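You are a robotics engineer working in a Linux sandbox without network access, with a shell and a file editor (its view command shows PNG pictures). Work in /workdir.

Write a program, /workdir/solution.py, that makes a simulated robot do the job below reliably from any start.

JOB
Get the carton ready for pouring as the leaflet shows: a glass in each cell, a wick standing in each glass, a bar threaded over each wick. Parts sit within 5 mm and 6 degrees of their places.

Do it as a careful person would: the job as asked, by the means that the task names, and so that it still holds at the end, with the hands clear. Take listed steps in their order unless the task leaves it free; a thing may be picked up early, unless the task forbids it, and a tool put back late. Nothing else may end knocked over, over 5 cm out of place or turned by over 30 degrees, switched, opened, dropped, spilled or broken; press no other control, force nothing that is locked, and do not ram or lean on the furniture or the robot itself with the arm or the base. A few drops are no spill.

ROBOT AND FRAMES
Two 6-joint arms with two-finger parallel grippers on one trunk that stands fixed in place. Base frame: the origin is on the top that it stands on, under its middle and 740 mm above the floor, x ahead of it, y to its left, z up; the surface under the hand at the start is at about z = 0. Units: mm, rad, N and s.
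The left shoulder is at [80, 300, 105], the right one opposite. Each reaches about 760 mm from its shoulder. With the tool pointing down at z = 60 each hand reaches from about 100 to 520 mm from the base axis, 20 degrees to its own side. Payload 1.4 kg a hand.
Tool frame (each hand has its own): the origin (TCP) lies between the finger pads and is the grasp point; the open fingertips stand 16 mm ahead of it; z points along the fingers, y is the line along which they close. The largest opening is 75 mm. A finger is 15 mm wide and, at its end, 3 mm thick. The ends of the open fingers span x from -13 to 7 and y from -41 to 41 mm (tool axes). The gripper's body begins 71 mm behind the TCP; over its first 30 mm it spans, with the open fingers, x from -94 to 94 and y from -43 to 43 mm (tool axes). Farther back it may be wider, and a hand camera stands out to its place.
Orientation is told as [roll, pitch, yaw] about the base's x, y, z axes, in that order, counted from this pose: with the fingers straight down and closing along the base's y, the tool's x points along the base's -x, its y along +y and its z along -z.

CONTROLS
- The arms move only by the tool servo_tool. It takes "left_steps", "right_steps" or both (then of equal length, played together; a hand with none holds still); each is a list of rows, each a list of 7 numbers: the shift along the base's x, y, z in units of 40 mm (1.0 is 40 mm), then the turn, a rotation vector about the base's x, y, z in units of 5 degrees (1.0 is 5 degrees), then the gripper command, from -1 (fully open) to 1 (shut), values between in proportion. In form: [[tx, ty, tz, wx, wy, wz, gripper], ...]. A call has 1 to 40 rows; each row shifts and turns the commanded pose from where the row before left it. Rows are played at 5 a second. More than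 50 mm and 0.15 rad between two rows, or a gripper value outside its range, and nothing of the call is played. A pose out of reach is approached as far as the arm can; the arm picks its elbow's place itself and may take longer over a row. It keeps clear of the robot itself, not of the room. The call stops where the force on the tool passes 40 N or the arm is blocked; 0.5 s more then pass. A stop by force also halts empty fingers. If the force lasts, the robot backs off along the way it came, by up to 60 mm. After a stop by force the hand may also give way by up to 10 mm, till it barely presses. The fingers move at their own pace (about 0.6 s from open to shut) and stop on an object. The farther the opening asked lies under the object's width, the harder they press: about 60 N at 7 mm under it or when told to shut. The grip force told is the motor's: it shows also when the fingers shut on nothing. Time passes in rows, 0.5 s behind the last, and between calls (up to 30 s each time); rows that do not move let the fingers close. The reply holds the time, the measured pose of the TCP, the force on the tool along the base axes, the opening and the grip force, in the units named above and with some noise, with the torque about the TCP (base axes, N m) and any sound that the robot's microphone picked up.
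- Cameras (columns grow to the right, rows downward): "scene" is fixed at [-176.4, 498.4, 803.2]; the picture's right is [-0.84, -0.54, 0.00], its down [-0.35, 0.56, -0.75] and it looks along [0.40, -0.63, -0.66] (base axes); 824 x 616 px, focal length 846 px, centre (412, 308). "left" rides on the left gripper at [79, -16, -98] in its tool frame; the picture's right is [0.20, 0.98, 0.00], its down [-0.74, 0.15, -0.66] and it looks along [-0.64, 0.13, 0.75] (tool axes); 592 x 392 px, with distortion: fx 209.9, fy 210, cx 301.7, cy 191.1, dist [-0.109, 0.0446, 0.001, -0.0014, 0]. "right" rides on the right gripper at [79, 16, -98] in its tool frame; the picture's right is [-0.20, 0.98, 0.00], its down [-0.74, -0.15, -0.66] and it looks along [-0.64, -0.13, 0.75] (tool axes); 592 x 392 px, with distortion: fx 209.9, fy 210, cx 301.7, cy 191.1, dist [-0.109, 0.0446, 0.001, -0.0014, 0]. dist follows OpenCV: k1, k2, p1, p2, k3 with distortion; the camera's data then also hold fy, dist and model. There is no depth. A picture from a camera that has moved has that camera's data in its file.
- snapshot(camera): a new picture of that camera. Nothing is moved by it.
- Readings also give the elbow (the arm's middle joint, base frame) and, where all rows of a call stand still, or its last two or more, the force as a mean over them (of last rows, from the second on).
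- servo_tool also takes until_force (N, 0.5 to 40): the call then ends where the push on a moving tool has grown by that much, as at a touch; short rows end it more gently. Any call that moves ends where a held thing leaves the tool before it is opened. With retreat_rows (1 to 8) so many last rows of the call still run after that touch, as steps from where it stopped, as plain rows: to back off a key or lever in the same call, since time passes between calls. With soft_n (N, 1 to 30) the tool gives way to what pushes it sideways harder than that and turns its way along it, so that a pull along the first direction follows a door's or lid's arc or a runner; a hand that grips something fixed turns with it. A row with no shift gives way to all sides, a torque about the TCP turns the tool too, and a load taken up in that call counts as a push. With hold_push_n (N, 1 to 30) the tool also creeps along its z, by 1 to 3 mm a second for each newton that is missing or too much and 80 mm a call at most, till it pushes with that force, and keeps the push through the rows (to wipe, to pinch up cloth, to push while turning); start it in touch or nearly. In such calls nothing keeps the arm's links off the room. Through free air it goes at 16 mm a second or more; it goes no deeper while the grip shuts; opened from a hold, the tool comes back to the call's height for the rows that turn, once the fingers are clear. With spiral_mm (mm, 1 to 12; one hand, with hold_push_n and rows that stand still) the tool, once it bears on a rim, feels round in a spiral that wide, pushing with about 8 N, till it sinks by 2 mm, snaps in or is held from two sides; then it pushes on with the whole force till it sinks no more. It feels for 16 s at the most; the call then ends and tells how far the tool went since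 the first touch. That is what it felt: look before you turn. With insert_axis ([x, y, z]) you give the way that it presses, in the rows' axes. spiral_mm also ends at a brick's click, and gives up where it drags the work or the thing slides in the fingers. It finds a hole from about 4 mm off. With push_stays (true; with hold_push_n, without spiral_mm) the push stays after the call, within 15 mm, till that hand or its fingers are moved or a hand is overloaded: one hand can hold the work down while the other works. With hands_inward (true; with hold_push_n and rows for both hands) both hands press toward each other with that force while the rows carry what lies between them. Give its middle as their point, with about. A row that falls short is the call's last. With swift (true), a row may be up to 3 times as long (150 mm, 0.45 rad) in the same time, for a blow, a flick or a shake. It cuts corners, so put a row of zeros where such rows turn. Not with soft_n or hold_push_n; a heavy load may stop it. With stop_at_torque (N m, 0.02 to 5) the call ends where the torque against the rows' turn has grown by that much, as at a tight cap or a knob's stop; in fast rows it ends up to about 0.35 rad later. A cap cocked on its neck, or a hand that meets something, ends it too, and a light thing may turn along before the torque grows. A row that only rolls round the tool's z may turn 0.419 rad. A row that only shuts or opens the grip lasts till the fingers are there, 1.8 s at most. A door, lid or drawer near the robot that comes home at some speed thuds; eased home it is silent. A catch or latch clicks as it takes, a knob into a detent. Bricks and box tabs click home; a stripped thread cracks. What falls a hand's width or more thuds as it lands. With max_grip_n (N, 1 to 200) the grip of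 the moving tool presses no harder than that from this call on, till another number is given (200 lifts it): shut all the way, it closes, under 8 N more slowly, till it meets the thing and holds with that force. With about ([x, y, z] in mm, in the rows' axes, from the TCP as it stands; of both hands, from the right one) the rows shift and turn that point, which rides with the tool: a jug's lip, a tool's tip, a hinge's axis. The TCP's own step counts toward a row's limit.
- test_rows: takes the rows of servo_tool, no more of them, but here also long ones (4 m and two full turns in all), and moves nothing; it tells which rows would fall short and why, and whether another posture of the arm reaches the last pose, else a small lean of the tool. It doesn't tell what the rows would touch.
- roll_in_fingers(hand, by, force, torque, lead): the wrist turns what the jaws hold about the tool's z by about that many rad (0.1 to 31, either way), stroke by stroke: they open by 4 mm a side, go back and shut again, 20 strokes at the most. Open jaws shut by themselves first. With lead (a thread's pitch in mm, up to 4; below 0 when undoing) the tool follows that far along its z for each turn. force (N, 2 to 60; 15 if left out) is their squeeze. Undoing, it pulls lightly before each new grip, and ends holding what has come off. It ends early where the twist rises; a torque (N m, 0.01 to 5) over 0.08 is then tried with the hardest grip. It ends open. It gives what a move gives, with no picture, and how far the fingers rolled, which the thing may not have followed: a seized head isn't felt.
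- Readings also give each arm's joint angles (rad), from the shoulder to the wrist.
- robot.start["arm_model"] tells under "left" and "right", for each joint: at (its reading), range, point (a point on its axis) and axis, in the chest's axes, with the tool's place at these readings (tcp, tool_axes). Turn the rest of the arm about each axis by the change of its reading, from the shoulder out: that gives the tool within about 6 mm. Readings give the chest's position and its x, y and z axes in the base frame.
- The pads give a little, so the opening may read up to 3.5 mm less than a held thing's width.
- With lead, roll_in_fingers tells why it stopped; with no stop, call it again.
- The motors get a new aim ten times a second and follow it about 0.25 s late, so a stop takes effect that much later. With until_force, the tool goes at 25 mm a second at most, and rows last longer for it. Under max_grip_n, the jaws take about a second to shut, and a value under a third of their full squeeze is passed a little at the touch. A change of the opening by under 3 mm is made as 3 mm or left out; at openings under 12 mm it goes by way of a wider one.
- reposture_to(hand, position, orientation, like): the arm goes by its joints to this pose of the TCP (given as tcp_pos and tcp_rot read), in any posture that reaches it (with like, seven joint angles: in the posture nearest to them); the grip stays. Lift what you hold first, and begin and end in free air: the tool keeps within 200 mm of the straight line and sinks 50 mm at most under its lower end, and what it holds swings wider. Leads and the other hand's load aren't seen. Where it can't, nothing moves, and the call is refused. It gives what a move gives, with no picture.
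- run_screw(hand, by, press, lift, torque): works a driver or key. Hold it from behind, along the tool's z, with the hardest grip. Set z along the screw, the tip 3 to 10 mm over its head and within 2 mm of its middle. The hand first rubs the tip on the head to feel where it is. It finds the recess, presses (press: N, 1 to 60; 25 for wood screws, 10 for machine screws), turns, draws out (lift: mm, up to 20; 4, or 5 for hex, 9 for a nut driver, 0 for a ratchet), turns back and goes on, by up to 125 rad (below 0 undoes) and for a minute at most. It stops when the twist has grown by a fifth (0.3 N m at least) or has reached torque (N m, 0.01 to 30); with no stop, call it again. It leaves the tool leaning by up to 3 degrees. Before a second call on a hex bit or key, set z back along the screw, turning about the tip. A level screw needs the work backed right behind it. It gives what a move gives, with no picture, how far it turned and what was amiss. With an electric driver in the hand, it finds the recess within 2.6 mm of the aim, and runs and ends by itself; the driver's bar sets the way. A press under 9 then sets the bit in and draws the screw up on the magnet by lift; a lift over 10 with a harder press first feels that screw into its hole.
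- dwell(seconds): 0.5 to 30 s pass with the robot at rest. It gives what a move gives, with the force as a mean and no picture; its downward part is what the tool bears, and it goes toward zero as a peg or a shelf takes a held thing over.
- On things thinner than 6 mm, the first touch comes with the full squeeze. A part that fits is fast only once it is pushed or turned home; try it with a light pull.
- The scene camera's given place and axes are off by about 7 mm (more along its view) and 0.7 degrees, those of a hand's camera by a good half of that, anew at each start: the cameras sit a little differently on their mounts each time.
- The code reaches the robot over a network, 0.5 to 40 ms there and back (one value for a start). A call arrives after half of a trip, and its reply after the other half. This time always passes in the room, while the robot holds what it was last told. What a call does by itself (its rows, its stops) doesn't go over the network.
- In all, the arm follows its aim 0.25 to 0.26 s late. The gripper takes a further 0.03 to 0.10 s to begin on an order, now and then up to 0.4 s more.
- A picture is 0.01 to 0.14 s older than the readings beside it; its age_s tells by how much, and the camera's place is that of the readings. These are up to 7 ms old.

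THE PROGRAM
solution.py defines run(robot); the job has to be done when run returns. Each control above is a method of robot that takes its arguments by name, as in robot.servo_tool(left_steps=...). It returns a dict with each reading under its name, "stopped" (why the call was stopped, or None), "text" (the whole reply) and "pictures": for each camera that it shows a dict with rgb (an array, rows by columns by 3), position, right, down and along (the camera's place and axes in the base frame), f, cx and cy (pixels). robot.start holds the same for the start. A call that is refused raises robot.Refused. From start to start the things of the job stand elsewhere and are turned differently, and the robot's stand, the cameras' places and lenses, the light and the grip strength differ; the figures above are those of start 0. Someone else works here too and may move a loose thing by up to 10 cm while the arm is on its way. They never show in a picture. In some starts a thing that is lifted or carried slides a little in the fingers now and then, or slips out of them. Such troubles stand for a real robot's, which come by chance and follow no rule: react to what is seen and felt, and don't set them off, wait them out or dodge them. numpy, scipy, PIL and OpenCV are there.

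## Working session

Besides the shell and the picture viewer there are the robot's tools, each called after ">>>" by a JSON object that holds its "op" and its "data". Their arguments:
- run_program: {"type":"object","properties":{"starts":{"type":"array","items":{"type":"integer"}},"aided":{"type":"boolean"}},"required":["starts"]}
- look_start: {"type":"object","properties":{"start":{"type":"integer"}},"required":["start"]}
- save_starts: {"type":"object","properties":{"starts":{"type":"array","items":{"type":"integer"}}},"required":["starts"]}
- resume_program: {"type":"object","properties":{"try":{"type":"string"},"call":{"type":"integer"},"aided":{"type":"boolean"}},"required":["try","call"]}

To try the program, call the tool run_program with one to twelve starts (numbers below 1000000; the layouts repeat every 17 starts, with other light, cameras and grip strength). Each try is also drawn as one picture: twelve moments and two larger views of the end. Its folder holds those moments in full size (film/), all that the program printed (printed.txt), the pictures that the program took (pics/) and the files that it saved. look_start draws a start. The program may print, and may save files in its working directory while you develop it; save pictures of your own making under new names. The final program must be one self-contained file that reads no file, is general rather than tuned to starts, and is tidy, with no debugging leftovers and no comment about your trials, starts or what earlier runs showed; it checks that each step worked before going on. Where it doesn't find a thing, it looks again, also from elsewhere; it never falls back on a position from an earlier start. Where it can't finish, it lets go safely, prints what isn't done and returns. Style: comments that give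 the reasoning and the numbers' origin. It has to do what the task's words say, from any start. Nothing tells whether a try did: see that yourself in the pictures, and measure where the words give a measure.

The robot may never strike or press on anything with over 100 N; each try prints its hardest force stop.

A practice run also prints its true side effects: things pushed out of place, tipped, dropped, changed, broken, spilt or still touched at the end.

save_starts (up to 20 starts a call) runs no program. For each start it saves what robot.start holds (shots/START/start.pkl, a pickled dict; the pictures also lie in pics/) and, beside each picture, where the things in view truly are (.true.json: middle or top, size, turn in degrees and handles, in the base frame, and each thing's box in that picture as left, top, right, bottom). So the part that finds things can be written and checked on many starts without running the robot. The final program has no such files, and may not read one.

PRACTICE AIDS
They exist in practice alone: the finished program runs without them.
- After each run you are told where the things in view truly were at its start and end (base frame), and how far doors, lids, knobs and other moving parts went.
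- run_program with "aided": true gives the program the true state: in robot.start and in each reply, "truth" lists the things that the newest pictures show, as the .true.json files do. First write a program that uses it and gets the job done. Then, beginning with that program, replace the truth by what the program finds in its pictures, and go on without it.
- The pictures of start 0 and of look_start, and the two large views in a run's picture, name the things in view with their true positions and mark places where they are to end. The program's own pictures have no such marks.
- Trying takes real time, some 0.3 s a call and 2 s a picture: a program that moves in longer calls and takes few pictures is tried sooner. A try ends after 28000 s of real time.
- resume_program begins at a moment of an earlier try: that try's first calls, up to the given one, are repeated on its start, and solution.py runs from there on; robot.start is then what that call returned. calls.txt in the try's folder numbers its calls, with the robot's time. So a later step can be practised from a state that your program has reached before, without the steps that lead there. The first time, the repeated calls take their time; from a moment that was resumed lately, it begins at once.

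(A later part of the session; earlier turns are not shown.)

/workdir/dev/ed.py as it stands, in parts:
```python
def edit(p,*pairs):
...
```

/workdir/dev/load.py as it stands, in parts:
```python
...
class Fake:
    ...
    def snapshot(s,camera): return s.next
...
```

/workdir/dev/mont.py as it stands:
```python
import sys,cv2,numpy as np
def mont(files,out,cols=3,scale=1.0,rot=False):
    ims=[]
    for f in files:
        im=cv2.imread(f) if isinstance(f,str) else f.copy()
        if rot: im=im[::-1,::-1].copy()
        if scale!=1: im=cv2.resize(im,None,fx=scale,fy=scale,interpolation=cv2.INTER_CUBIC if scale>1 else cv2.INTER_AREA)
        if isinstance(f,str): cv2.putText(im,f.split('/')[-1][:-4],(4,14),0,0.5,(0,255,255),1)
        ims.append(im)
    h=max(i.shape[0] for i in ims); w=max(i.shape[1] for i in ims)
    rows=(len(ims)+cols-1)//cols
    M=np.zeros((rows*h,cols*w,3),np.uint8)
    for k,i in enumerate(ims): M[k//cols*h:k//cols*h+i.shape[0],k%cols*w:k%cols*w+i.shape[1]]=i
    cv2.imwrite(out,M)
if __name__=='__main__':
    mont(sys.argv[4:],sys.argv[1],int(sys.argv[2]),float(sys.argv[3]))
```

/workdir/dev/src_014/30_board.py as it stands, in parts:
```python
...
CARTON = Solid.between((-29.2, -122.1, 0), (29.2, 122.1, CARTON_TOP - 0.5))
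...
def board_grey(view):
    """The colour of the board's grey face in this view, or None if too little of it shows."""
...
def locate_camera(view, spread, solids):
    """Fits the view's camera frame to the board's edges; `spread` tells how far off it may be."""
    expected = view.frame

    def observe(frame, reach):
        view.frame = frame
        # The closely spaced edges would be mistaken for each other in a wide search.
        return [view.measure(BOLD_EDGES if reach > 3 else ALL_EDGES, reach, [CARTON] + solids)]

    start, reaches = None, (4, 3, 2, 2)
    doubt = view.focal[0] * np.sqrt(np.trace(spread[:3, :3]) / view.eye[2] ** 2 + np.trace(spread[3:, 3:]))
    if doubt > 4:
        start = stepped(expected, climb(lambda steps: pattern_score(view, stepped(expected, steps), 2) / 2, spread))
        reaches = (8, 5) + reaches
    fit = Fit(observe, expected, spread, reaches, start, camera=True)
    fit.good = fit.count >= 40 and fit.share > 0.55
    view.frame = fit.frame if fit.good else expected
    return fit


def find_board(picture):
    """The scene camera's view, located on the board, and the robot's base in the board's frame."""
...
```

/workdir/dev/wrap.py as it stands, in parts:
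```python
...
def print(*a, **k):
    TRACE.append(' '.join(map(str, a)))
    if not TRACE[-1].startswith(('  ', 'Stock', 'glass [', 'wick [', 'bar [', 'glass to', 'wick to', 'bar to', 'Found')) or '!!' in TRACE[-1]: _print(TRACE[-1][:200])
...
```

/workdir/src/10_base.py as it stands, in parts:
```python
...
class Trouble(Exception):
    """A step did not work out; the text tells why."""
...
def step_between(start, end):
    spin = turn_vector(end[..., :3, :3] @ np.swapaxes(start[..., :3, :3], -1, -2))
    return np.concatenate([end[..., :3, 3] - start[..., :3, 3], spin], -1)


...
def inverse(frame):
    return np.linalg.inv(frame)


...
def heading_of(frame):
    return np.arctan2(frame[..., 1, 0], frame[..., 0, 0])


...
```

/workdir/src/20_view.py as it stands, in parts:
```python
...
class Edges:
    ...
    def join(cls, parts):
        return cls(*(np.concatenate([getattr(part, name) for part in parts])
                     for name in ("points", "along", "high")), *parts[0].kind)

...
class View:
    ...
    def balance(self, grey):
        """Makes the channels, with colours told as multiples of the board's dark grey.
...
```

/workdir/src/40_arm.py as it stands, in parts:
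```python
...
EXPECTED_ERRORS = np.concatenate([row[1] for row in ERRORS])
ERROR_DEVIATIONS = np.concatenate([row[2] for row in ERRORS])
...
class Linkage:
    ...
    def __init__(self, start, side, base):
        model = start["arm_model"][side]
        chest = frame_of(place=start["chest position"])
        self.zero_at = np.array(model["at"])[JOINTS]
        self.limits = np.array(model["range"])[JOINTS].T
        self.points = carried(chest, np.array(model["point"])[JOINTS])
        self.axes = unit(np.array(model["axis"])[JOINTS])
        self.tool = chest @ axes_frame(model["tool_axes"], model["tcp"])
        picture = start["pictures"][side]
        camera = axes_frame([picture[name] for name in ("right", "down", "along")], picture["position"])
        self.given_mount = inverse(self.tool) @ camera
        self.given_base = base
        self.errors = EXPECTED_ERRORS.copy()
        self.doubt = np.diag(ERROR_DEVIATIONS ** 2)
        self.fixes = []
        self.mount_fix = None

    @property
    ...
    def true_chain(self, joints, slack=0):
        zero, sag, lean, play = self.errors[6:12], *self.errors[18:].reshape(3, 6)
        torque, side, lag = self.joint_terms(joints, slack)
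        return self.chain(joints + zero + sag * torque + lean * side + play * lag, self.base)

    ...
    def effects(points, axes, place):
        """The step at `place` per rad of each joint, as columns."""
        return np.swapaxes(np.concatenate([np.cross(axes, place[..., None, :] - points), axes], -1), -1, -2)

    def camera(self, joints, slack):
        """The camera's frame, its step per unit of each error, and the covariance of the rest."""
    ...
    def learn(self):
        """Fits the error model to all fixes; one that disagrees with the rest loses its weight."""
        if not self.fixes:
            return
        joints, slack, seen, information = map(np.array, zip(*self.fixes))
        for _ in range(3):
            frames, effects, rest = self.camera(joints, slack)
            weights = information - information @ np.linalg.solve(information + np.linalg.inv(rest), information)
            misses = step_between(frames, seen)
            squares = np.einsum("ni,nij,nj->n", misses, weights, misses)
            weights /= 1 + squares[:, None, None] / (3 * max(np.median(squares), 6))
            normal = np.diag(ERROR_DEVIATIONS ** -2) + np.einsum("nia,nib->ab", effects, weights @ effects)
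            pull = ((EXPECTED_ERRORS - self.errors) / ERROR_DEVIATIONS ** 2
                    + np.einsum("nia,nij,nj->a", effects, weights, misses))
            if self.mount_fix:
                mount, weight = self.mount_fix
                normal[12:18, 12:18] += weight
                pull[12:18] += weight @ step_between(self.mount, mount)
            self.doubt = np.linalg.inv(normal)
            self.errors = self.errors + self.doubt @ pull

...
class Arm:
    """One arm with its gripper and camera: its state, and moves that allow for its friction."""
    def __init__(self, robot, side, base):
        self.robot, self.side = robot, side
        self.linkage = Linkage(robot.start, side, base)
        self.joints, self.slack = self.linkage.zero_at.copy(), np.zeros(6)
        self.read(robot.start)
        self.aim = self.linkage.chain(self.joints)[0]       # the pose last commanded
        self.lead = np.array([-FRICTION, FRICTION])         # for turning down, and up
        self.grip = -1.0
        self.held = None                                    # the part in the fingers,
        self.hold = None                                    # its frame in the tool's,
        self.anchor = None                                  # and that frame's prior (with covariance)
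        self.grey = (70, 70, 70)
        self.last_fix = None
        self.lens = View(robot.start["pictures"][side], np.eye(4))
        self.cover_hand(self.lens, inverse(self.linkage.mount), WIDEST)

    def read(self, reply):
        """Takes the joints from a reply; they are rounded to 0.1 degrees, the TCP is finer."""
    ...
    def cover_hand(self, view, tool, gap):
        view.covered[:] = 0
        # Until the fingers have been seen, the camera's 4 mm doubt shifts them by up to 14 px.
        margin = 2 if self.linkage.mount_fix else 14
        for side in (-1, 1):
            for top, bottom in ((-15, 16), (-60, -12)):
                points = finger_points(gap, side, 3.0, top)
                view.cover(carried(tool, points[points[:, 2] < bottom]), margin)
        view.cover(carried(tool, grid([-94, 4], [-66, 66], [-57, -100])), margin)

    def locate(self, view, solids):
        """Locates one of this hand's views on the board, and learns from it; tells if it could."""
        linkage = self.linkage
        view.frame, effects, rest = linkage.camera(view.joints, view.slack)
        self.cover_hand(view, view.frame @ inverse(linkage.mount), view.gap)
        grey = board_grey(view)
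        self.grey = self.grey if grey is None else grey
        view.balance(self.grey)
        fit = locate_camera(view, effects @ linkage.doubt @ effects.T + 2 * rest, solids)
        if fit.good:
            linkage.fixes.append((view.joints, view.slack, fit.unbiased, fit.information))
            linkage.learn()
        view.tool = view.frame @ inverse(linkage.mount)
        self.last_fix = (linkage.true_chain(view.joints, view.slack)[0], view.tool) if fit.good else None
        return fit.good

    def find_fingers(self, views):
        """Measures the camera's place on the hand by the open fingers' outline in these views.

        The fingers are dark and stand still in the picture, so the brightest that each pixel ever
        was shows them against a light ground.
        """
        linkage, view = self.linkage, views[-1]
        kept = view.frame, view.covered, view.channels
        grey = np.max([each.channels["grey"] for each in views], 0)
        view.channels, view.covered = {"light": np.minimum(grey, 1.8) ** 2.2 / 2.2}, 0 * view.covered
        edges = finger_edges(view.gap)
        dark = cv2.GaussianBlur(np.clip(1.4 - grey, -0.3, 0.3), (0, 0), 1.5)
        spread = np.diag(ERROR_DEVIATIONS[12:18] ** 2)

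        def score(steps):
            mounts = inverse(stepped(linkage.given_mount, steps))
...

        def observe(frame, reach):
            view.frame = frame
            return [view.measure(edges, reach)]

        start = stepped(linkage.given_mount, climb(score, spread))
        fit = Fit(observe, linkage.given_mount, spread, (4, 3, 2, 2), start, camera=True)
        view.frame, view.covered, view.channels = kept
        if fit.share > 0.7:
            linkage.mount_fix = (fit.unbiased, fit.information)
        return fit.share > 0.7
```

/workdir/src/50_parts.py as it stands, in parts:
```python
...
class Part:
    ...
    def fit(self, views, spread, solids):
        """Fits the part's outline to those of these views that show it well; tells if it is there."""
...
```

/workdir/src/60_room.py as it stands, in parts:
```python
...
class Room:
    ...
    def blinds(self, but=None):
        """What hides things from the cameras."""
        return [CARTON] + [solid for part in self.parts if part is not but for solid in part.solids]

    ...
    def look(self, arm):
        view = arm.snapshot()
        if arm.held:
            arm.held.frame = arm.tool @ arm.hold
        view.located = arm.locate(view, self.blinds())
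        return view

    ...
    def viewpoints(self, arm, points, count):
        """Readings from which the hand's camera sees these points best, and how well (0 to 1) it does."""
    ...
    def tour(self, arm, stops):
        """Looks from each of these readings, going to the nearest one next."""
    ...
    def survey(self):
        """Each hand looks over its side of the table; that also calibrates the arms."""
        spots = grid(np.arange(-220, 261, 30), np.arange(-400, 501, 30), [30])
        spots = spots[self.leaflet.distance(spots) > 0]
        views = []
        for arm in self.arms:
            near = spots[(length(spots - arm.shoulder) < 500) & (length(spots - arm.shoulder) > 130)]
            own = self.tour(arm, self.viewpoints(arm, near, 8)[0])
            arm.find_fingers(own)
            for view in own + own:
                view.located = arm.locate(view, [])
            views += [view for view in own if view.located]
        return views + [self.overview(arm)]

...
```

View /workdir/pics/a.png

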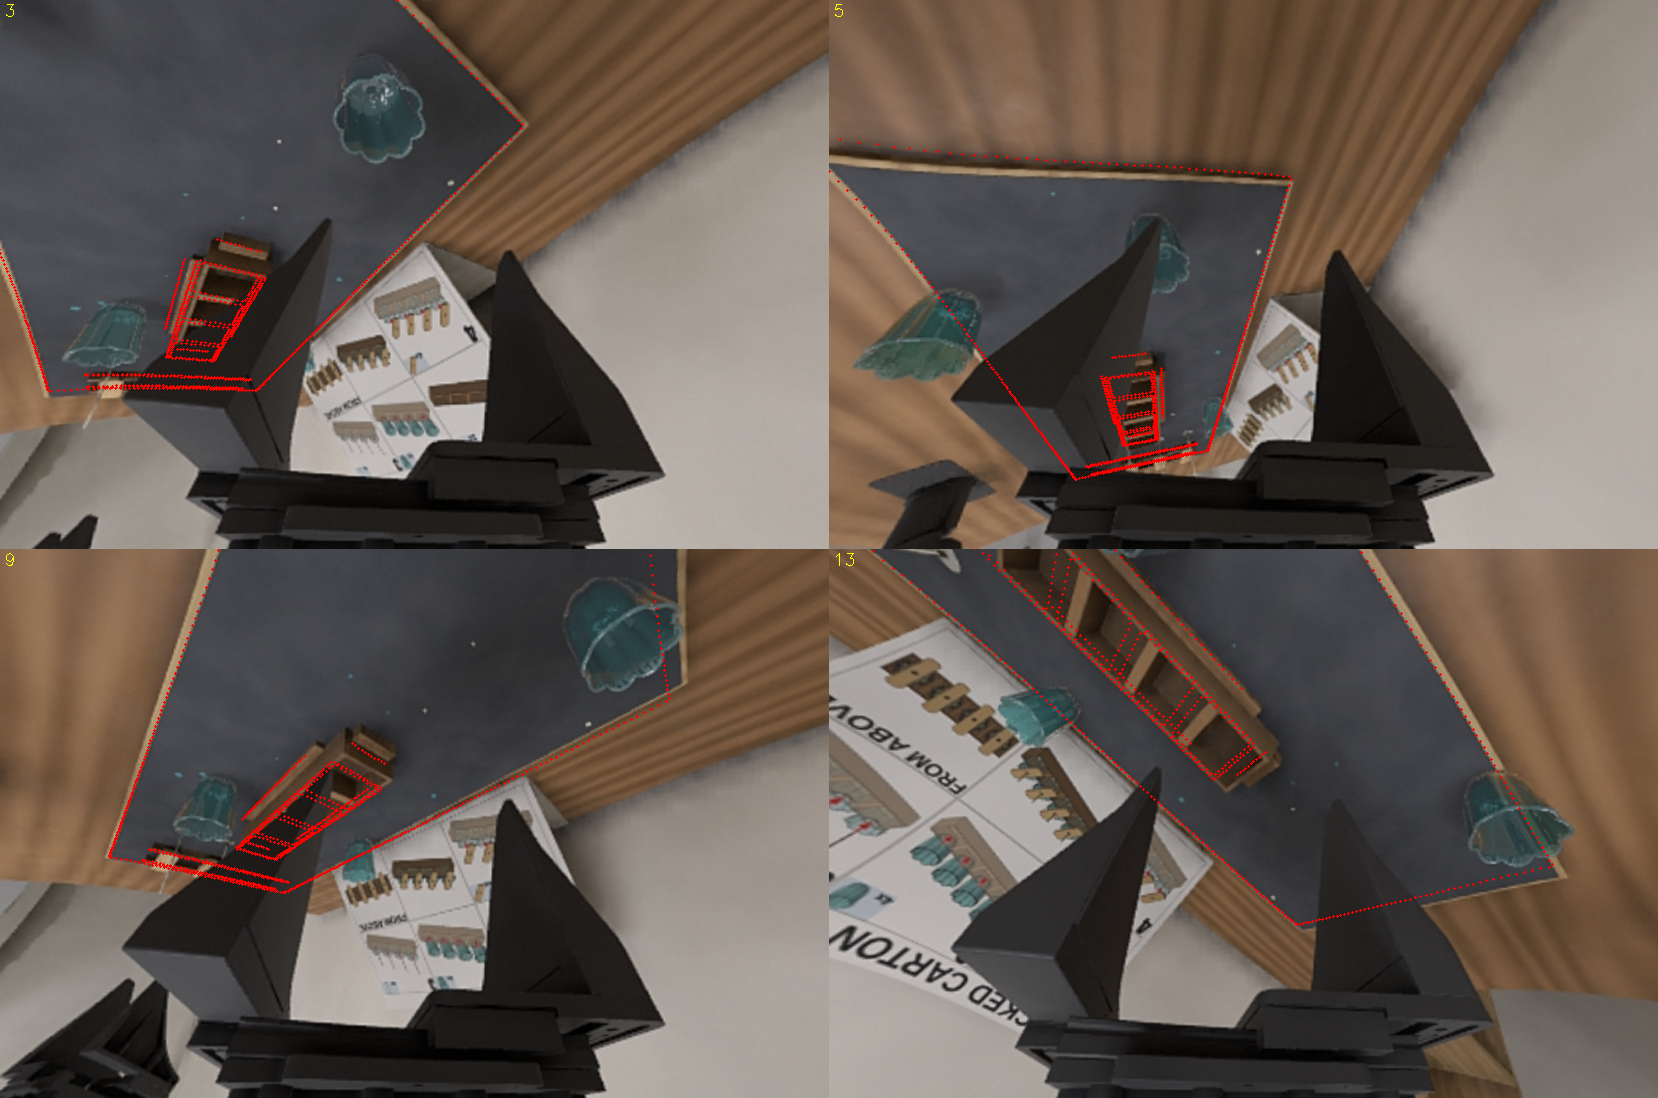

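```bash
cd /workdir; cat dev/load.py; cat > dev/mksurv.py <<'EOF'
import pickle,glob,os
os.makedirs('dev/surv',exist_ok=True)
for f in sorted(glob.glob('runs/*/log.pkl')):
    run=f.split('/')[1]; out='dev/surv/'+run+'.pkl'
    if os.path.exists(out) or run<'006': continue
    L=pickle.load(open(f,'rb')); n=0; K=[]
    for e in L:
        K.append(e)
        if e[0]=='snapshot' and e[1]['camera']!='scene':
            n+=1
            if n==16: break
    seq=''.join(e[1]['camera'][0] for e in K if e[0]=='snapshot')
    print(run,len(K),seq,L[0][2].get('clock'))
    if seq=='l'*8+'r'*8 and L[0][2]['clock']<1: pickle.dump(K,open(out,'wb'))
EOF
python3 dev/mksurv.py; du -sh dev/surv
```

```text
import sys,pickle,time,json,glob,os
sys.path.insert(0,'/workdir/dev')
for f in sorted(glob.glob('/workdir/src/*.py')):
    exec(compile(open(f).read(),f,'exec'))
np.set_printoptions(precision=1,suppress=True,linewidth=200)
from mont import mont
class Fake:
    def __init__(s,start): s.start=start; s.next=None
    def snapshot(s,camera): return s.next
def cached(run):
    D,things,o=pickle.load(open('/workdir/runs/'+run+'/views.pkl','rb')); V=[]
    for d in D:
        if d['grey'] is None: continue
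        v=View(d['pic'],d['frame']); v.covered=d['covered']; v.side=d['side']; v.tool=d['tool']; v.grey=d['grey']; v.balance(v.grey); V.append(v)
    return V,things,o
RUNS=('003_start0','003_start2','003_start9','003_start11')
006_start0 35 llllllllrrrrrrrr 0.0
006_start1 35 llllllllrrrrrrrr 0.0
006_start3 35 llllllllrrrrrrrr 0.0
006_start4 35 llllllllrrrrrrrr 0.0
006_start5 35 llllllllrrrrrrrr 0.0
006_start6 35 llllllllrrrrrrrr 0.0
012_start2 35 llllllllrrrrrrrr 0.0
012_start7 35 llllllllrrrrrrrr 0.0
012_start8 35 llllllllrrrrrrrr 0.0
012_start9 35 llllllllrrrrrrrr 0.0
013_start10 35 llllllllrrrrrrrr 0.0
013_start11 35 llllllllrrrrrrrr 0.0
013_start16 35 llllllllrrrrrrrr 0.0
013_start5 35 llllllllrrrrrrrr 0.0
013_start9 35 llllllllrrrrrrrr 0.0
014_start11 35 llllllllrrrrrrrr 0.0
014_start12 35 llllllllrrrrrrrr 0.0
014_start13 35 llllllllrrrrrrrr 0.0
014_start14 35 llllllllrrrrrrrr 0.0
014_start16 35 llllllllrrrrrrrr 0.0
014_start3 35 llllllllrrrrrrrr 0.0
016_start20 35 llllllllrrrrrrrr 0.0
016_start28 36 llllllllrrrrrrrr 0.0
016_start31 35 llllllllrrrrrrrr 0.0
016_start33 35 llllllllrrrrrrrr 0.0
016_start35 35 llllllllrrrrrrrr 0.0
016_start42 35 llllllllrrrrrrrr 0.0
209M	dev/surv
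```

```bash
cd /workdir; export OMP_NUM_THREADS=1; cat > dev/sv.py <<'EOF'
exec(open('/workdir/dev/load.py').read())
def loadsurv(run):
    L=pickle.load(open('/workdir/dev/surv/'+run+'.pkl','rb'))
    for n,k,r in L[1:]:
        for p in (r.get('pictures') or {}).values():
            if p.get('rgb') is None: p['rgb']=cv2.imdecode(p.pop('png'),1)
    return L
ALLRUNS=sorted(os.path.basename(f)[:-4] for f in glob.glob('/workdir/dev/surv/*.pkl'))
def surv_views(L,base,each=None):
    R=Fake(L[0][2]); arms={s:Arm(R,s,base) for s in ('left','right')}; own={'left':[],'right':[]}
    for i,(n,k,r) in enumerate(L):
        if i and 'left_tcp_pos' in r:
            for a in arms.values(): a.read(r)
        if n=='snapshot' and k['camera']!='scene':
            a=arms[k['camera']]; R.next=r; v=a.snapshot(); v.n=i; own[a.side].append(v)
            if each: each(a,v)
    return arms,own
_lc=locate_camera
def locate_camera(view,*a,**k):
    view.fit=_lc(view,*a,**k); return view.fit
EOF
cat > dev/sv1.py <<'EOF'
exec(open('/workdir/dev/sv.py').read())
for run in sys.argv[1:] or ALLRUNS:
    L=loadsurv(run); sv,base=find_board(L[0][2]['pictures']['scene'])
    C=[t for t in L[0][2].get('truth') or [] if t['name']=='pouring carton']
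    B=inverse(base)
    print(run,'scene %.2f'%sv.fit.share,'board err',(B[:2,3]-C[0]['centre'][:2]) if C else None,'%.1f'%np.degrees(heading_of(B)))
    def each(a,v): a.locate(v,[]); v.first=v.fit.share
    arms,own=surv_views(L,base,each)
    for s,a in arms.items():
        ok=a.find_fingers(own[s])
        for v in own[s]*2: a.locate(v,[])
        print('   ',s[0],ok,' '.join('%2d'%(100*v.first) for v in own[s]),'|',' '.join('%2d'%(100*v.fit.share) for v in own[s]),'| max z %.1f'%np.abs((a.linkage.errors-EXPECTED_ERRORS)/ERROR_DEVIATIONS).max(), a.linkage.errors[:3],np.degrees(a.linkage.errors[3:12]))
EOF
time python3 dev/sv1.py
```

```text
006_start0 scene 0.80 board err [-0.4  3.4] 0.4
    l True 79 77 86 80 90 86 100 88 | 78 78 87 77 89 85 100 89 | max z 1.6 [ 5.6  5.4 -4. ] [-0.1 -0.9  0.6 -0.1  0.1 -0.3  1.8 -1.2  1.8]
    r True 78 84 75 83 81 87 87 83 | 79 83 76 83 82 89 87 84 | max z 3.4 [-7.6 -0.5 -2.5] [ 0.1 -0.8  0.2  0.   0.2 -0.5 -2.2 -0.9  0.6]
006_start1 scene 0.79 board err [-6.1  0. ] -0.6
    l True 90 96 88 93 79 90 100 81 | 89 99 88 90 79 90 96 82 | max z 3.0 [-4.5 -0.8  1.9] [-0.  -1.1 -0.9  0.1 -0.1  0.9 -2.5  2.1 -2.8]
    r True 75 77 79 83 75 87 87 87 | 75 79 80 82 76 87 88 87 | max z 2.1 [ 2.9  4.3 -5.1] [ 0.1 -1.5 -0.5 -0.1  1.  -0.4  2.3 -0.6 -2.6]
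006_start3 scene 0.87 board err [4.4 6.8] -0.4
    l True 93 88 78 93 70 88 96 92 | 95 90 77 90 71 89 96 89 | max z 2.9 [-10.    9.6   1. ] [-0.1 -0.6 -0.  -0.   0.4 -0.5 -4.5 -1.3 -2.1]
    r True 83 89 90 82 93 81 87 95 | 83 89 91 83 93 82 88 96 | max z 1.9 [ 7.2  9.9 -5.3] [ 0.  -1.2 -0.1 -0.   0.5 -0.5  0.6  0.8 -0.2]
006_start4 scene 0.79 board err [-3.5 -5.3] 0.4
    l True 100 100 84 90 78 76 87 80 | 94 97 82 90 79 76 82 75 | max z 2.3 [-2.4 -7.   0.5] [-0.1 -1.7  0.7 -0.1  0.8  0.7 -0.6 -1.1 -3.3]
    r True 84 76 90 84 83 93 90 93 | 83 76 91 82 85 93 90 91 | max z 1.8 [-13.5  -6.2   1.3] [-0.1 -0.8  0.3  0.1  0.2  0.2 -3.4 -0.2 -2.4]
006_start5 scene 0.83 board err [-18.4  -4.9] -0.9
    l True 90 90 67 72 82 96 86 98 | 85 92 67 74 82 92 85 97 | max z 2.1 [-2.   0.6 -0.5] [ 0.1 -1.2 -0.4  0.1  0.5  0.8  0.4 -0.9  0.1]
    r True 87 83 88 84 96 89 80 87 | 85 78 87 84 95 90 81 86 | max z 2.0 [-4.6  1.6 -2.8] [ 0.  -0.9 -0.4 -0.1  0.2  0.3  2.9  1.8  0.5]
006_start6 scene 0.85 board err [-3.3 -2.4] -0.3
    l True 76 67 76 80 89 78 83 72 | 73 69 77 80 86 77 85 72 | max z 1.9 [-7.9  1.2  0.5] [-0.1 -1.5  0.  -0.   0.7  0.2 -2.9 -1.   1.5]
    r True 83 86 83 82 93 85 96 83 | 85 86 84 83 93 87 94 85 | max z 1.4 [ 2.4 -1.2 -5. ] [ 0.  -0.9 -0.2 -0.   0.5 -0.6  1.6  0.2  1.1]
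012_start2 scene 0.86 board err [6.2 6.8] 0.2
    l True 81 94 88 90 75 90 90 93 | 80 91 88 90 75 89 91 94 | max z 1.4 [17.9 11.4 -4.4] [ 0.2 -1.1  0.5 -0.1  0.4 -0.1  2.5 -2.1  1.6]
    r True 84 85 85 93 83 92 93 88 | 84 85 85 91 84 91 92 91 | max z 1.4 [ 1.6  8.6 -1.2] [ 0.1 -1.2  0.7  0.1  0.5  0.  -2.1  1.7 -1.4]
012_start7 scene 0.81 board err [14.6 19.7] 0.9
    l True 81 96 96 73 82 94 95 88 | 82 96 93 74 84 93 96 90 | max z 1.5 [16.7 16.5 -2. ] [ 0.4 -1.   1.2 -0.2  0.3  0.3  1.  -1.3 -0.7]
    r True 82 83 81 89 79 81 90 91 | 82 85 83 86 80 80 90 91 | max z 1.5 [18.2 14.7  1.6] [ 0.1 -0.8  0.8  0.1  0.1  0.6 -1.   0.3  1.6]
012_start8 scene 0.80 board err [ 5.4 -9.3] -0.0
    l True 87 98 87 80 77 91 83 92 | 87 90 84 81 74 87 82 91 | max z 2.0 [-2.9 -9.2 -1.4] [-0.1 -1.1  0.4 -0.1  0.4 -0.1 -2.7 -1.2 -1.2]
    r True 83 80 88 82 81 96 92 80 | 84 82 88 82 82 96 92 80 | max z 1.6 [13.7 -6.  -5. ] [-0.1 -1.2  0.1  0.   0.3 -0.1  1.6  0.9 -2.7]
012_start9 scene 0.78 board err [ 7.7 -4.5] 0.6
    l True 80 95 70 81 86 96 98 100 | 81 92 71 79 86 94 97 97 | max z 1.8 [-12.6  -5.1  -1.2] [ 0.2 -1.   0.7 -0.1  0.3 -0.3 -4.3 -1.7 -1.9]
    r True 88 82 96 87 87 83 82 93 | 85 82 96 87 87 84 82 92 | max z 1.9 [ 0.6 -9.7  1.2] [ 0.  -1.   0.3  0.1  0.4  0.2 -3.1 -1.2  0.3]
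013_start10 scene 0.82 board err [-4.2  3.3] 0.0
    l True 88 89 71 60 75 74 79 84 | 87 88 72 62 74 75 72 80 | max z 1.5 [-8.1  3.5 -3. ] [ 0.  -0.5  0.3 -0.1  0.1 -0.3 -1.3 -1.2 -1.8]
    r True 80 84 91 82 82 76 79 88 | 80 85 90 83 82 76 79 87 | max z 2.1 [-7.9  6.2 -3.6] [ 0.  -0.7  0.6  0.1  0.2 -0.6 -1.   2.  -0.5]
013_start11 scene 0.88 board err [13.4 -2.7] -0.3
    l True 100 86 98 90 88 81 86 79 | 100 87 99 88 88 78 87 79 | max z 1.6 [25.1 -2.9 -4.3] [-0.2 -1.   0.  -0.   0.1  0.   1.6 -1.  -1.1]
    r True 85 86 78 90 86 99 79 95 | 84 85 82 90 86 99 80 93 | max z 1.8 [29.1 -4.1 -4.5] [-0.2 -1.1 -0.1 -0.   0.4  0.   3.3 -0.5  1.6]
013_start16 scene 0.76 board err [-10.1  13.8] -0.1
    l True 100 100 85 70 84 88 88 95 | 100 90 86 70 83 86 86 95 | max z 2.4 [-19.3   8.7   1.4] [-0.2 -0.6 -0.2  0.  -0.   0.1 -3.2  1.6 -4.1]
    r True 84 82 76 85 85 89 80 92 | 84 83 79 86 85 90 82 92 | max z 1.9 [-8.5 14.4 -1.8] [ 0.1 -0.1  0.4  0.1 -0.5 -0.1 -0.   1.7  2.6]
013_start5 scene 0.83 board err [-18.4  -4.9] -0.9
    l True 87 90 67 72 82 96 84 98 | 84 92 67 75 80 93 82 97 | max z 1.6 [-1.8  0.5  0.3] [ 0.  -1.1 -0.5  0.1  0.4  1.   0.3 -0.8  0.2]
    r True 86 83 89 85 96 90 80 88 | 85 78 86 85 94 91 81 86 | max z 2.0 [-4.6  1.6 -2. ] [ 0.1 -1.  -0.4 -0.1  0.2  0.5  2.7  1.8  0.5]
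013_start9 scene 0.78 board err [ 7.7 -4.5] 0.6
    l True 79 93 70 78 85 96 97 100 | 80 90 71 78 85 95 96 97 | max z 1.8 [-12.5  -5.2  -1.1] [ 0.2 -1.   0.7 -0.1  0.2 -0.2 -4.4 -1.7 -2. ]
    r True 87 85 97 87 86 83 82 94 | 85 84 97 87 87 82 83 93 | max z 1.6 [ 0.9 -9.6  0.7] [-0.  -1.   0.3  0.1  0.4  0.3 -3.  -1.2  0.3]
014_start11 scene 0.88 board err [13.4 -2.7] -0.3
    l True 100 86 97 89 90 80 87 79 | 100 86 98 86 91 79 88 78 | max z 1.9 [25.  -3.2 -5.2] [-0.2 -0.9  0.  -0.   0.1 -0.2  1.8 -0.9 -1. ]
    r True 85 87 79 89 86 85 80 96 | 84 86 82 90 86 85 81 92 | max z 1.7 [29.3 -4.1 -5.2] [-0.2 -1.1 -0.1 -0.   0.5  0.   3.4 -0.4  1.6]
014_start12 scene 0.83 board err [-1.4 -4.7] -0.3
    l True 83 89 85 85 76 82 86 92 | 84 88 84 82 77 82 86 91 | max z 2.2 [-20.1  -1.6   2.6] [ 0.1 -1.  -0.2  0.   0.1  0.4 -6.4 -0.2  0. ]
    r True 85 90 46 80 88 79 85 89 | 85 90 87 82 86 80 83 87 | max z 2.4 [-11.9  -3.4  -2. ] [ 0.1 -0.5  0.4  0.1  0.2 -0.9 -1.8  2.3  4.1]
014_start13 scene 0.66 board err [-8.2 -1. ] -0.1
    l True 79 94 90 65 84 97 87 100 | 80 88 88 66 85 97 88 100 | max z 1.7 [-7.1  2.8 -1.8] [ 0.3 -1.3  0.5 -0.1  0.8 -0.  -0.3 -1.9  1.4]
    r True 85 82 88 83 92 81 96 81 | 86 82 87 83 91 82 95 82 | max z 2.6 [-4.  -4.  -2.4] [ 0.  -0.9 -0.3 -0.   0.2  0.2  0.2 -0.6  4.4]
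014_start14 scene 0.82 board err [-3.1  7.8] 0.6
    l True 100 93 87 80 88 73 89 93 | 98 93 87 78 83 73 87 94 | max z 2.2 [-17.6   9.4   0.4] [ 0.  -0.8  1.1 -0.2  0.4 -0.2 -2.7 -1.8  3.9]
    r True 84 82 85 93 83 95 93 91 | 85 81 82 93 83 94 93 91 | max z 1.4 [ 3.2  6.  -2.6] [-0.1 -1.2  0.5  0.1  0.3  0.3  0.4 -0.  -1.4]
014_start16 scene 0.76 board err [-10.1  13.8] -0.1
    l True 100 99 86 70 84 89 88 95 | 100 92 87 71 82 87 86 95 | max z 2.4 [-18.6   8.6  -0.4] [-0.1 -0.6 -0.3  0.  -0.1 -0.1 -2.8  1.6 -4.1]
    r True 82 81 82 92 92 80 91 82 | 83 82 82 93 92 81 89 82 | max z 2.1 [-8.6 14.4 -4.4] [ 0.2 -0.2  0.4  0.1 -0.  -0.7  0.5  1.8  2.5]
014_start3 scene 0.87 board err [4.4 6.8] -0.4
    l True 94 88 77 93 71 89 97 90 | 95 90 76 92 72 89 97 87 | max z 2.9 [-10.4   9.4   0.7] [-0.1 -0.5  0.  -0.   0.3 -0.6 -4.4 -1.3 -2.1]
    r True 86 89 91 80 93 82 87 95 | 86 89 91 82 93 83 88 95 | max z 2.0 [ 6.9 10.1 -4.6] [ 0.  -1.1 -0.1 -0.   0.5 -0.4  0.4  0.8 -0.4]
016_start20 scene 0.85 board err [16.2 -0.3] 0.1
    l True 93 95 84 78 70 96 87 79 | 89 93 84 80 69 96 85 77 | max z 1.6 [-3.8 -0.6  0.5] [-0.1 -0.6  0.6 -0.1  0.5 -0.4 -4.5 -1.3 -2.1]
    r True 82 84 82 89 78 92 86 96 | 81 85 84 89 78 92 87 96 | max z 1.8 [20.3  0.  -5.2] [ 0.1 -1.4  0.4  0.1  0.6 -0.6  0.6  0.9 -0.3]
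016_start28 scene 0.89 board err [ -4.8 -13.2] 0.3
    l True 86 93 89 72 64 83 82 92 | 81 87 90 69 61 81 82 93 | max z 1.9 [  1.6 -15.7  -5.7] [ 0.1 -0.9  0.7 -0.1  0.1 -0.3  2.1 -1.2 -1.2]
    r True 72 84 91 90 83 85 86 91 | 73 87 90 90 85 83 84 90 | max z 2.6 [ 12.1 -17.4  -4.8] [-0.3 -1.   0.3  0.1  0.3 -0.3  3.6 -0.6  1.3]
016_start31 scene 0.80 board err [ 4. -3.] 0.3
    l True 90 97 90 78 74 86 85 96 | 92 87 82 77 75 86 85 97 | max z 2.7 [-8.2  0.6 -1.5] [ 0.1 -0.7  0.9 -0.1  0.5 -0.7 -2.4 -1.8  4.6]
    r True 89 82 90 89 75 76 90 87 | 89 83 90 89 77 77 84 88 | max z 2.7 [10.3 -3.6 -4.9] [-0.1 -1.3  0.2  0.   0.2 -0.4  0.6 -0.1 -1.7]
016_start33 scene 0.82 board err [ 26.  -13.9] -0.1
    l True 83 84 70 94 71 100 95 85 | 85 84 71 84 71 98 96 81 | max z 3.3 [ 16.9 -18.1   1.4] [-0.1 -0.6 -0.3  0.  -0.1  0.1 -3.1  1.5 -4.1]
    r True 85 82 79 89 84 88 88 83 | 80 82 80 90 84 88 87 87 | max z 1.7 [ 27.5 -13.3  -1.9] [ 0.2 -0.2  0.4  0.1 -0.4 -0.1 -0.   1.9  2.5]
016_start35 scene 0.71 board err [-12.1 -30.3] -0.6
    l True 57 55 52 35 25 64 92 59 | 55 65 37 57 43 65 92 58 | max z 5.8 [ 38.  -13.2  -8.1] [-1.3 -2.  -6.8  1.  -2.7  2.6  1.   4.4  6.2]
    r True 87 78 78 86 89 88 84 87 | 86 80 80 87 89 89 84 88 | max z 2.2 [ -3.2 -26.5  -2. ] [ 0.2 -1.7 -0.6 -0.1  1.   0.1  1.4 -0.6 -3.2]
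016_start42 scene 0.82 board err [-6.7 21.8] 0.7
    l True 80 94 77 70 91 78 84 100 | 84 83 78 71 91 78 80 98 | max z 2.5 [-21.7  18.8  -3.3] [-0.1 -1.1  1.  -0.2  0.3 -0.7 -2.5 -1.1 -0.9]
    r True 82 88 76 80 92 86 91 95 | 82 85 77 81 90 87 91 93 | max z 1.7 [ 2.  22.7 -4.4] [-0.  -1.4  0.6  0.1  0.5 -0.3  1.4  0.7 -3. ]
real	1m8.:00s
user	1m10.234s
sys	0m1.176s
```

```bash
cd /workdir; export OMP_NUM_THREADS=1; rm -rf dev/src_016; cp -r src dev/src_016; python3 - <<'EOF'
exec(open('dev/ed.py').read())
edit('src/40_arm.py',
('''        self.errors = EXPECTED_ERRORS.copy()
        self.doubt = np.diag(ERROR_DEVIATIONS ** 2)
        self.fixes = []
        self.mount_fix = None
''','''        self.expected, self.prior = EXPECTED_ERRORS.copy(), np.diag(ERROR_DEVIATIONS ** 2)
        self.errors, self.doubt = self.expected, self.prior
        self.fixes = {}         # by joint readings: those, the slack, the camera's frame and its information

    def forget(self):
        self.errors, self.doubt, self.fixes = self.expected, self.prior, {}
'''),
('''        if not self.fixes:
            return
        joints, slack, seen, information = map(np.array, zip(*self.fixes))
''','''        joints, slack, seen, information = map(np.array, zip(*self.fixes.values()))
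        prior = np.linalg.inv(self.prior)
'''),
(('''            normal = np.diag(ERROR_DEVIATIONS ** -2)''','''            self.errors = self.errors + self.doubt @ pull'''),
'''            self.doubt = np.linalg.inv(prior + np.einsum("nia,nib->ab", effects, weights @ effects))
            pull = prior @ (self.expected - self.errors) + np.einsum("nia,nij,nj->a", effects, weights, misses)
'''),
('''        self.last_fix = None
        self.lens''','''        self.last_fix = None
        self.fingers_seen = False
        self.lens'''),
('margin = 2 if self.linkage.mount_fix else 14','margin = 2 if self.fingers_seen else 14'),
(('    def locate(self, view, solids):','    def find_fingers'),
'''    def locate(self, view, solids):
        """Locates one of this hand's views on the board, and learns from it; tells what share of the edges it found."""
        linkage = self.linkage
        view.frame, effects, rest = linkage.camera(view.joints, view.slack)
        self.cover_hand(view, view.frame @ inverse(linkage.mount), view.gap)
        grey = board_grey(view)
        self.grey = self.grey if grey is None else grey
        view.balance(self.grey)
        fit = locate_camera(view, effects @ linkage.doubt @ effects.T + 2 * rest, solids)
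        if view.located:
            linkage.fixes[view.joints.tobytes()] = view.joints, view.slack, fit.unbiased, fit.information
            linkage.learn()
        view.tool = view.frame @ inverse(linkage.mount)
        self.last_fix = (linkage.true_chain(view.joints, view.slack)[0], view.tool) if view.located else None
        return fit.share

    def calibrate(self, views, solids):
        """Learns the arm's errors afresh from views of the open hand; tells if they then all agree with the board.

        While the errors are unknown, the first view may snap to the wrong edges and lead the others
        astray; then they find some 60 % of their edges instead of 75 to 90.  So each is tried first.
        """
        def agreement(first, rounds=1):
            self.linkage.forget()
            return np.mean([self.locate(view, solids) for view in views[first:] + views[:first] + views * (rounds - 1)])

        if not self.fingers_seen:
            self.find_fingers(views)
        return agreement(max(range(len(views)), key=agreement), 2) > 0.68 and self.fingers_seen

'''),
(('''        if fit.share > 0.7:
            linkage.mount_fix''',None),
'''        if fit.share > 0.7:
            linkage.expected[12:18] = step_between(linkage.given_mount, fit.frame)
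            linkage.prior[12:18, 12:18] = fit.spread
            self.fingers_seen = True
'''))
edit('src/30_board.py',
('''    fit.good = fit.count >= 40 and fit.share > 0.55
    view.frame = fit.frame if fit.good else expected
''','''    view.located = fit.count >= 40 and fit.share > 0.55
    view.frame = fit.frame if view.located else expected
'''))
edit('src/60_room.py',
('''        view.located = arm.locate(view, self.blinds())
''','''        arm.locate(view, self.blinds())
'''),
('''            own = self.tour(arm, self.viewpoints(arm, near, 8)[0])
            arm.find_fingers(own)
            for view in own + own:
                view.located = arm.locate(view, [])
            views +=''','''            for _ in range(3):
                own = self.tour(arm, self.viewpoints(arm, near, 8)[0])
                if own and arm.calibrate(own, self.blinds()):
                    break
            else:
                raise Trouble(f"the {arm.side} hand's pictures do not agree with the board")
            views +='''))
EOF
cat > dev/sv1.py <<'EOF'
exec(open('/workdir/dev/sv.py').read())
for run in sys.argv[1:] or ALLRUNS:
    L=loadsurv(run); sv,base=find_board(L[0][2]['pictures']['scene'])
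    def each(a,v): a.locate(v,[]); v.first=v.fit.share
    arms,own=surv_views(L,base,each)
    for s,a in arms.items():
        t=time.process_time(); S=[]; ol=a.locate
        def loc(v,so): r=ol(v,so); S.append(r); return r
        a.locate=loc
        ok=a.calibrate(own[s],[CARTON])
        print(run,s[0],ok,' '.join('%2d'%(100*x) for x in np.reshape(S,(-1,8)).mean(1)),'|',' '.join('%2d'%(100*v.fit.share) for v in own[s]),'| max z %.1f'%np.abs((a.linkage.errors-EXPECTED_ERRORS)/ERROR_DEVIATIONS).max(), a.linkage.errors[:3],np.degrees(a.linkage.errors[6:12]),'%.0fs'%(time.process_time()-t),flush=True)
EOF
R=$(ls dev/surv | sed 's/.pkl//' | grep -v -e 013_start5 -e 013_start9 -e 013_start11 -e 013_start16 -e 006_start3); (python3 dev/sv1.py $(echo "$R" | head -11) > /tmp/a.txt &  python3 dev/sv1.py $(echo "$R" | tail -n +12) > /tmp/b.txt; wait); cat /tmp/a.txt /tmp/b.txt
```

```text
006_start0 l True 85 85 85 85 85 85 85 85 85 85 | 78 78 87 77 89 84 100 89 | max z 1.3 [ 5.5  5.6 -3.8] [-0.1  0.1 -0.1  1.7 -1.2  1.9] 3s
006_start0 r True 83 83 83 83 83 83 83 81 83 83 | 80 83 76 83 82 89 87 84 | max z 2.7 [-7.7 -0.4 -2. ] [ 0.   0.1 -0.3 -2.4 -0.9  0.6] 3s
006_start1 l True 89 89 89 89 89 75 89 89 89 89 | 89 99 88 90 79 90 96 82 | max z 3.0 [-4.6 -0.9  0.2] [ 0.1 -0.   0.6 -2.2  2.1 -2.8] 3s
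006_start1 r True 82 81 82 82 82 82 78 82 82 82 | 75 79 80 82 76 87 88 87 | max z 1.6 [ 2.6  4.1 -3.7] [-0.1  0.7 -0.1  2.  -0.5 -2.6] 3s
006_start4 l True 84 84 84 84 85 84 84 84 85 84 | 94 96 82 89 79 77 82 75 | max z 2.2 [-2.5 -6.8  0. ] [-0.1  0.7  0.6 -0.6 -1.  -3.2] 3s
006_start4 r True 86 86 86 87 86 86 78 86 87 86 | 83 76 91 82 85 93 90 92 | max z 1.9 [-13.6  -6.3  -0.8] [ 0.1  0.1 -0.2 -3.  -0.1 -2.3] 3s
006_start5 l True 84 84 84 84 84 84 84 84 84 84 | 85 92 68 74 82 92 85 97 | max z 1.7 [-2.2  0.6 -0.9] [ 0.1  0.5  0.6  0.6 -0.9  0.1] 3s
006_start5 r True 86 86 78 86 86 86 86 86 86 86 | 85 78 87 83 95 90 81 86 | max z 2.1 [-4.8  1.5 -3.7] [-0.1  0.2  0.2  2.9  1.9  0.7] 3s
006_start6 l True 77 77 78 77 77 77 77 77 78 77 | 74 69 77 80 86 77 85 71 | max z 1.9 [-8.1  1.2 -0.1] [-0.   0.6  0.1 -2.8 -0.9  1.5] 3s
006_start6 r True 87 87 87 87 87 87 87 87 87 87 | 85 87 84 83 93 87 94 85 | max z 1.3 [ 2.2 -1.2 -3.1] [-0.   0.3 -0.2  1.1  0.2  1.1] 3s
012_start2 l True 88 88 88 80 87 88 88 88 88 87 | 80 91 88 90 75 90 91 94 | max z 1.3 [17.9 11.6 -3.4] [-0.1  0.4  0.1  2.2 -1.9  1.8] 3s
012_start2 r True 88 88 88 88 88 88 88 88 88 88 | 84 85 85 91 84 91 92 91 | max z 1.5 [ 1.4  8.7 -0.9] [ 0.1  0.4  0.2 -2.2  1.7 -1.3] 3s
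012_start7 l True 88 89 89 89 88 86 89 89 89 89 | 82 96 93 74 84 94 96 90 | max z 1.6 [16.6 16.5 -2. ] [-0.2  0.3  0.2  1.  -1.3 -0.7] 3s
012_start7 r True 85 85 85 85 85 82 80 82 85 85 | 82 85 83 86 80 80 90 91 | max z 1.2 [17.7 14.8  0.1] [ 0.1  0.2  0.2 -0.7  0.4  1.5] 3s
012_start8 l True 84 85 84 84 84 85 85 85 85 84 | 87 90 84 81 74 87 82 91 | max z 1.9 [-2.7 -9.1 -1.9] [-0.1  0.3 -0.1 -2.6 -1.2 -1.1] 3s
012_start8 r True 86 39 86 86 86 86 86 86 86 86 | 84 82 88 82 82 96 92 80 | max z 1.5 [13.5 -6.  -5.3] [ 0.   0.3 -0.2  1.6  0.9 -2.6] 3s
012_start9 l True 87 87 87 87 87 87 87 87 87 87 | 80 92 71 79 86 94 97 97 | max z 1.8 [-12.6  -5.2  -1.6] [-0.1  0.2 -0.3 -4.3 -1.7 -1.9] 3s
012_start9 r True 87 87 59 87 87 87 87 87 87 87 | 85 82 96 87 88 84 83 92 | max z 1.2 [ 0.6 -9.5 -1. ] [ 0.1  0.4 -0.2 -2.7 -1.1  0.3] 3s
013_start10 l True 76 76 76 76 76 76 76 76 76 76 | 87 88 72 61 73 75 73 80 | max z 1.3 [-7.5  3.7 -2.5] [-0.   0.1 -0.1 -1.4 -1.2 -1.8] 3s
013_start10 r True 83 83 83 83 83 83 82 83 83 83 | 79 85 90 83 82 76 79 87 | max z 1.5 [-8.2  6.1 -2.8] [ 0.1  0.  -0.3 -1.2  2.1 -0.5] 3s
014_start11 l True 88 88 88 88 88 88 88 88 88 88 | 100 85 98 86 91 80 88 78 | max z 1.1 [24.9 -3.  -4.8] [-0.   0.1 -0.1  1.6 -0.9 -1. ] 3s
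014_start11 r True 86 86 86 86 86 86 86 86 86 86 | 84 86 82 90 86 85 81 93 | max z 1.7 [29.2 -4.2 -4.3] [ 0.   0.4  0.2  3.2 -0.3  1.7] 3s
014_start12 l True 84 84 84 84 84 84 82 82 84 84 | 84 88 84 82 77 82 86 91 | max z 2.1 [-20.3  -1.8   1.2] [ 0.   0.2  0.1 -6.1 -0.2 -0. ] 3s
014_start12 r True 85 76 85 85 85 85 85 85 85 85 | 85 90 87 82 86 80 83 87 | max z 2.4 [-12.1  -3.6  -2.6] [ 0.1  0.2 -0.9 -1.8  2.3  4.2] 3s
014_start13 l True 86 86 86 86 86 75 86 86 86 86 | 80 88 87 66 85 97 88 100 | max z 1.5 [-7.1  2.5 -1.6] [-0.1  0.7  0.  -0.3 -1.8  1.3] 3s
014_start13 r True 86 86 86 86 86 86 83 86 86 86 | 86 82 87 83 91 82 95 81 | max z 2.6 [-4.1 -4.  -2.1] [-0.   0.1  0.1  0.2 -0.5  4.4] 3s
014_start14 l True 87 87 87 87 87 87 87 87 87 86 | 98 93 87 78 83 73 87 94 | max z 2.3 [-17.4   9.3  -0.1] [-0.2  0.4 -0.3 -2.5 -1.8  3.9] 3s
014_start14 r True 88 37 88 88 88 88 88 88 88 88 | 85 83 82 93 83 94 93 91 | max z 1.3 [ 3.1  5.9 -3.5] [ 0.1  0.2  0.   0.6 -0.  -1.4] 3s
014_start16 l True 87 87 87 87 87 87 88 88 88 87 | 100 92 87 71 83 87 86 95 | max z 2.4 [-18.3   8.5  -1.4] [ 0.  -0.1 -0.2 -2.7  1.6 -4.1] 3s
014_start16 r True 86 86 86 86 86 86 86 85 86 86 | 83 82 83 93 92 81 89 82 | max z 1.8 [-8.4 13.9 -3.7] [ 0.1 -0.  -0.4  0.3  1.8  2.7] 3s
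014_start3 l True 87 87 87 87 87 87 87 87 87 87 | 95 90 76 92 72 89 97 87 | max z 2.9 [-10.1   9.3  -0.3] [-0.   0.2 -0.7 -4.2 -1.3 -2.1] 3s
014_start3 r True 88 88 88 88 88 88 88 88 88 88 | 86 89 91 82 93 82 88 95 | max z 1.9 [ 6.5 10.  -3.7] [-0.   0.3 -0.1  0.   0.8 -0.3] 3s
016_start20 l True 84 84 84 84 84 84 84 84 84 84 | 89 93 83 80 69 96 85 76 | max z 1.6 [-3.8 -0.8  0.2] [-0.1  0.4 -0.6 -4.5 -1.3 -2.2] 3s
016_start20 r True 87 87 86 87 87 87 86 87 87 87 | 82 85 84 89 78 92 88 96 | max z 1.9 [20.1 -0.  -3.3] [ 0.1  0.4 -0.1  0.2  0.9 -0.2] 3s
016_start28 l True 81 81 80 81 81 81 81 81 81 81 | 82 88 90 69 61 81 82 93 | max z 1.5 [  1.5 -15.2  -5.1] [-0.1  0.  -0.3  1.9 -1.2 -1.1] 3s
016_start28 r True 85 58 85 85 85 85 85 85 85 85 | 74 87 90 90 85 84 83 90 | max z 2.5 [ 12.1 -17.4  -4.6] [ 0.1  0.2 -0.1  3.6 -0.6  1.2] 3s
016_start31 l True 85 85 85 85 85 85 85 85 85 85 | 92 87 82 77 75 86 85 97 | max z 2.7 [-7.9  0.4 -1.7] [-0.1  0.4 -0.6 -2.3 -1.8  4.6] 3s
016_start31 r True 85 84 85 85 85 85 85 85 85 85 | 89 83 90 89 77 77 84 88 | max z 1.9 [10.  -3.6 -4.4] [ 0.   0.2 -0.   0.5 -0.  -1.6] 3s
016_start33 l True 84 84 84 84 84 84 84 84 84 84 | 86 84 71 85 71 98 96 80 | max z 3.3 [ 17.1 -18.    0.3] [ 0.   0.  -0.1 -3.   1.6 -4. ] 3s
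016_start33 r True 85 85 85 85 85 85 85 85 85 85 | 81 82 80 90 84 88 87 87 | max z 1.5 [ 27.9 -13.3  -3.3] [ 0.1 -0.4 -0.2  0.1  1.8  2.5] 3s
016_start35 l True 45 90 90 90 90 91 91 90 91 90 | 96 93 90 86 86 94 93 86 | max z 2.6 [-10.5 -31.3  -1.1] [ 0.1 -0.1  0.3 -1.8  2.3 -2. ] 3s
016_start35 r True 85 85 85 85 57 85 85 85 85 85 | 86 80 80 87 89 89 84 88 | max z 2.1 [ -3.3 -26.5  -1.9] [-0.1  0.8  0.4  1.3 -0.6 -3.1] 3s
016_start42 l True 83 83 83 83 83 83 78 83 83 83 | 84 83 79 71 91 78 80 98 | max z 2.0 [-21.7  19.   -2.7] [-0.2  0.2 -0.4 -2.6 -1.1 -0.8] 3s
016_start42 r True 86 86 86 85 86 86 86 79 86 86 | 82 86 77 81 90 86 91 93 | max z 1.7 [ 1.9 22.6 -3.7] [ 0.1  0.4 -0.   1.2  0.8 -2.9] 3s
```

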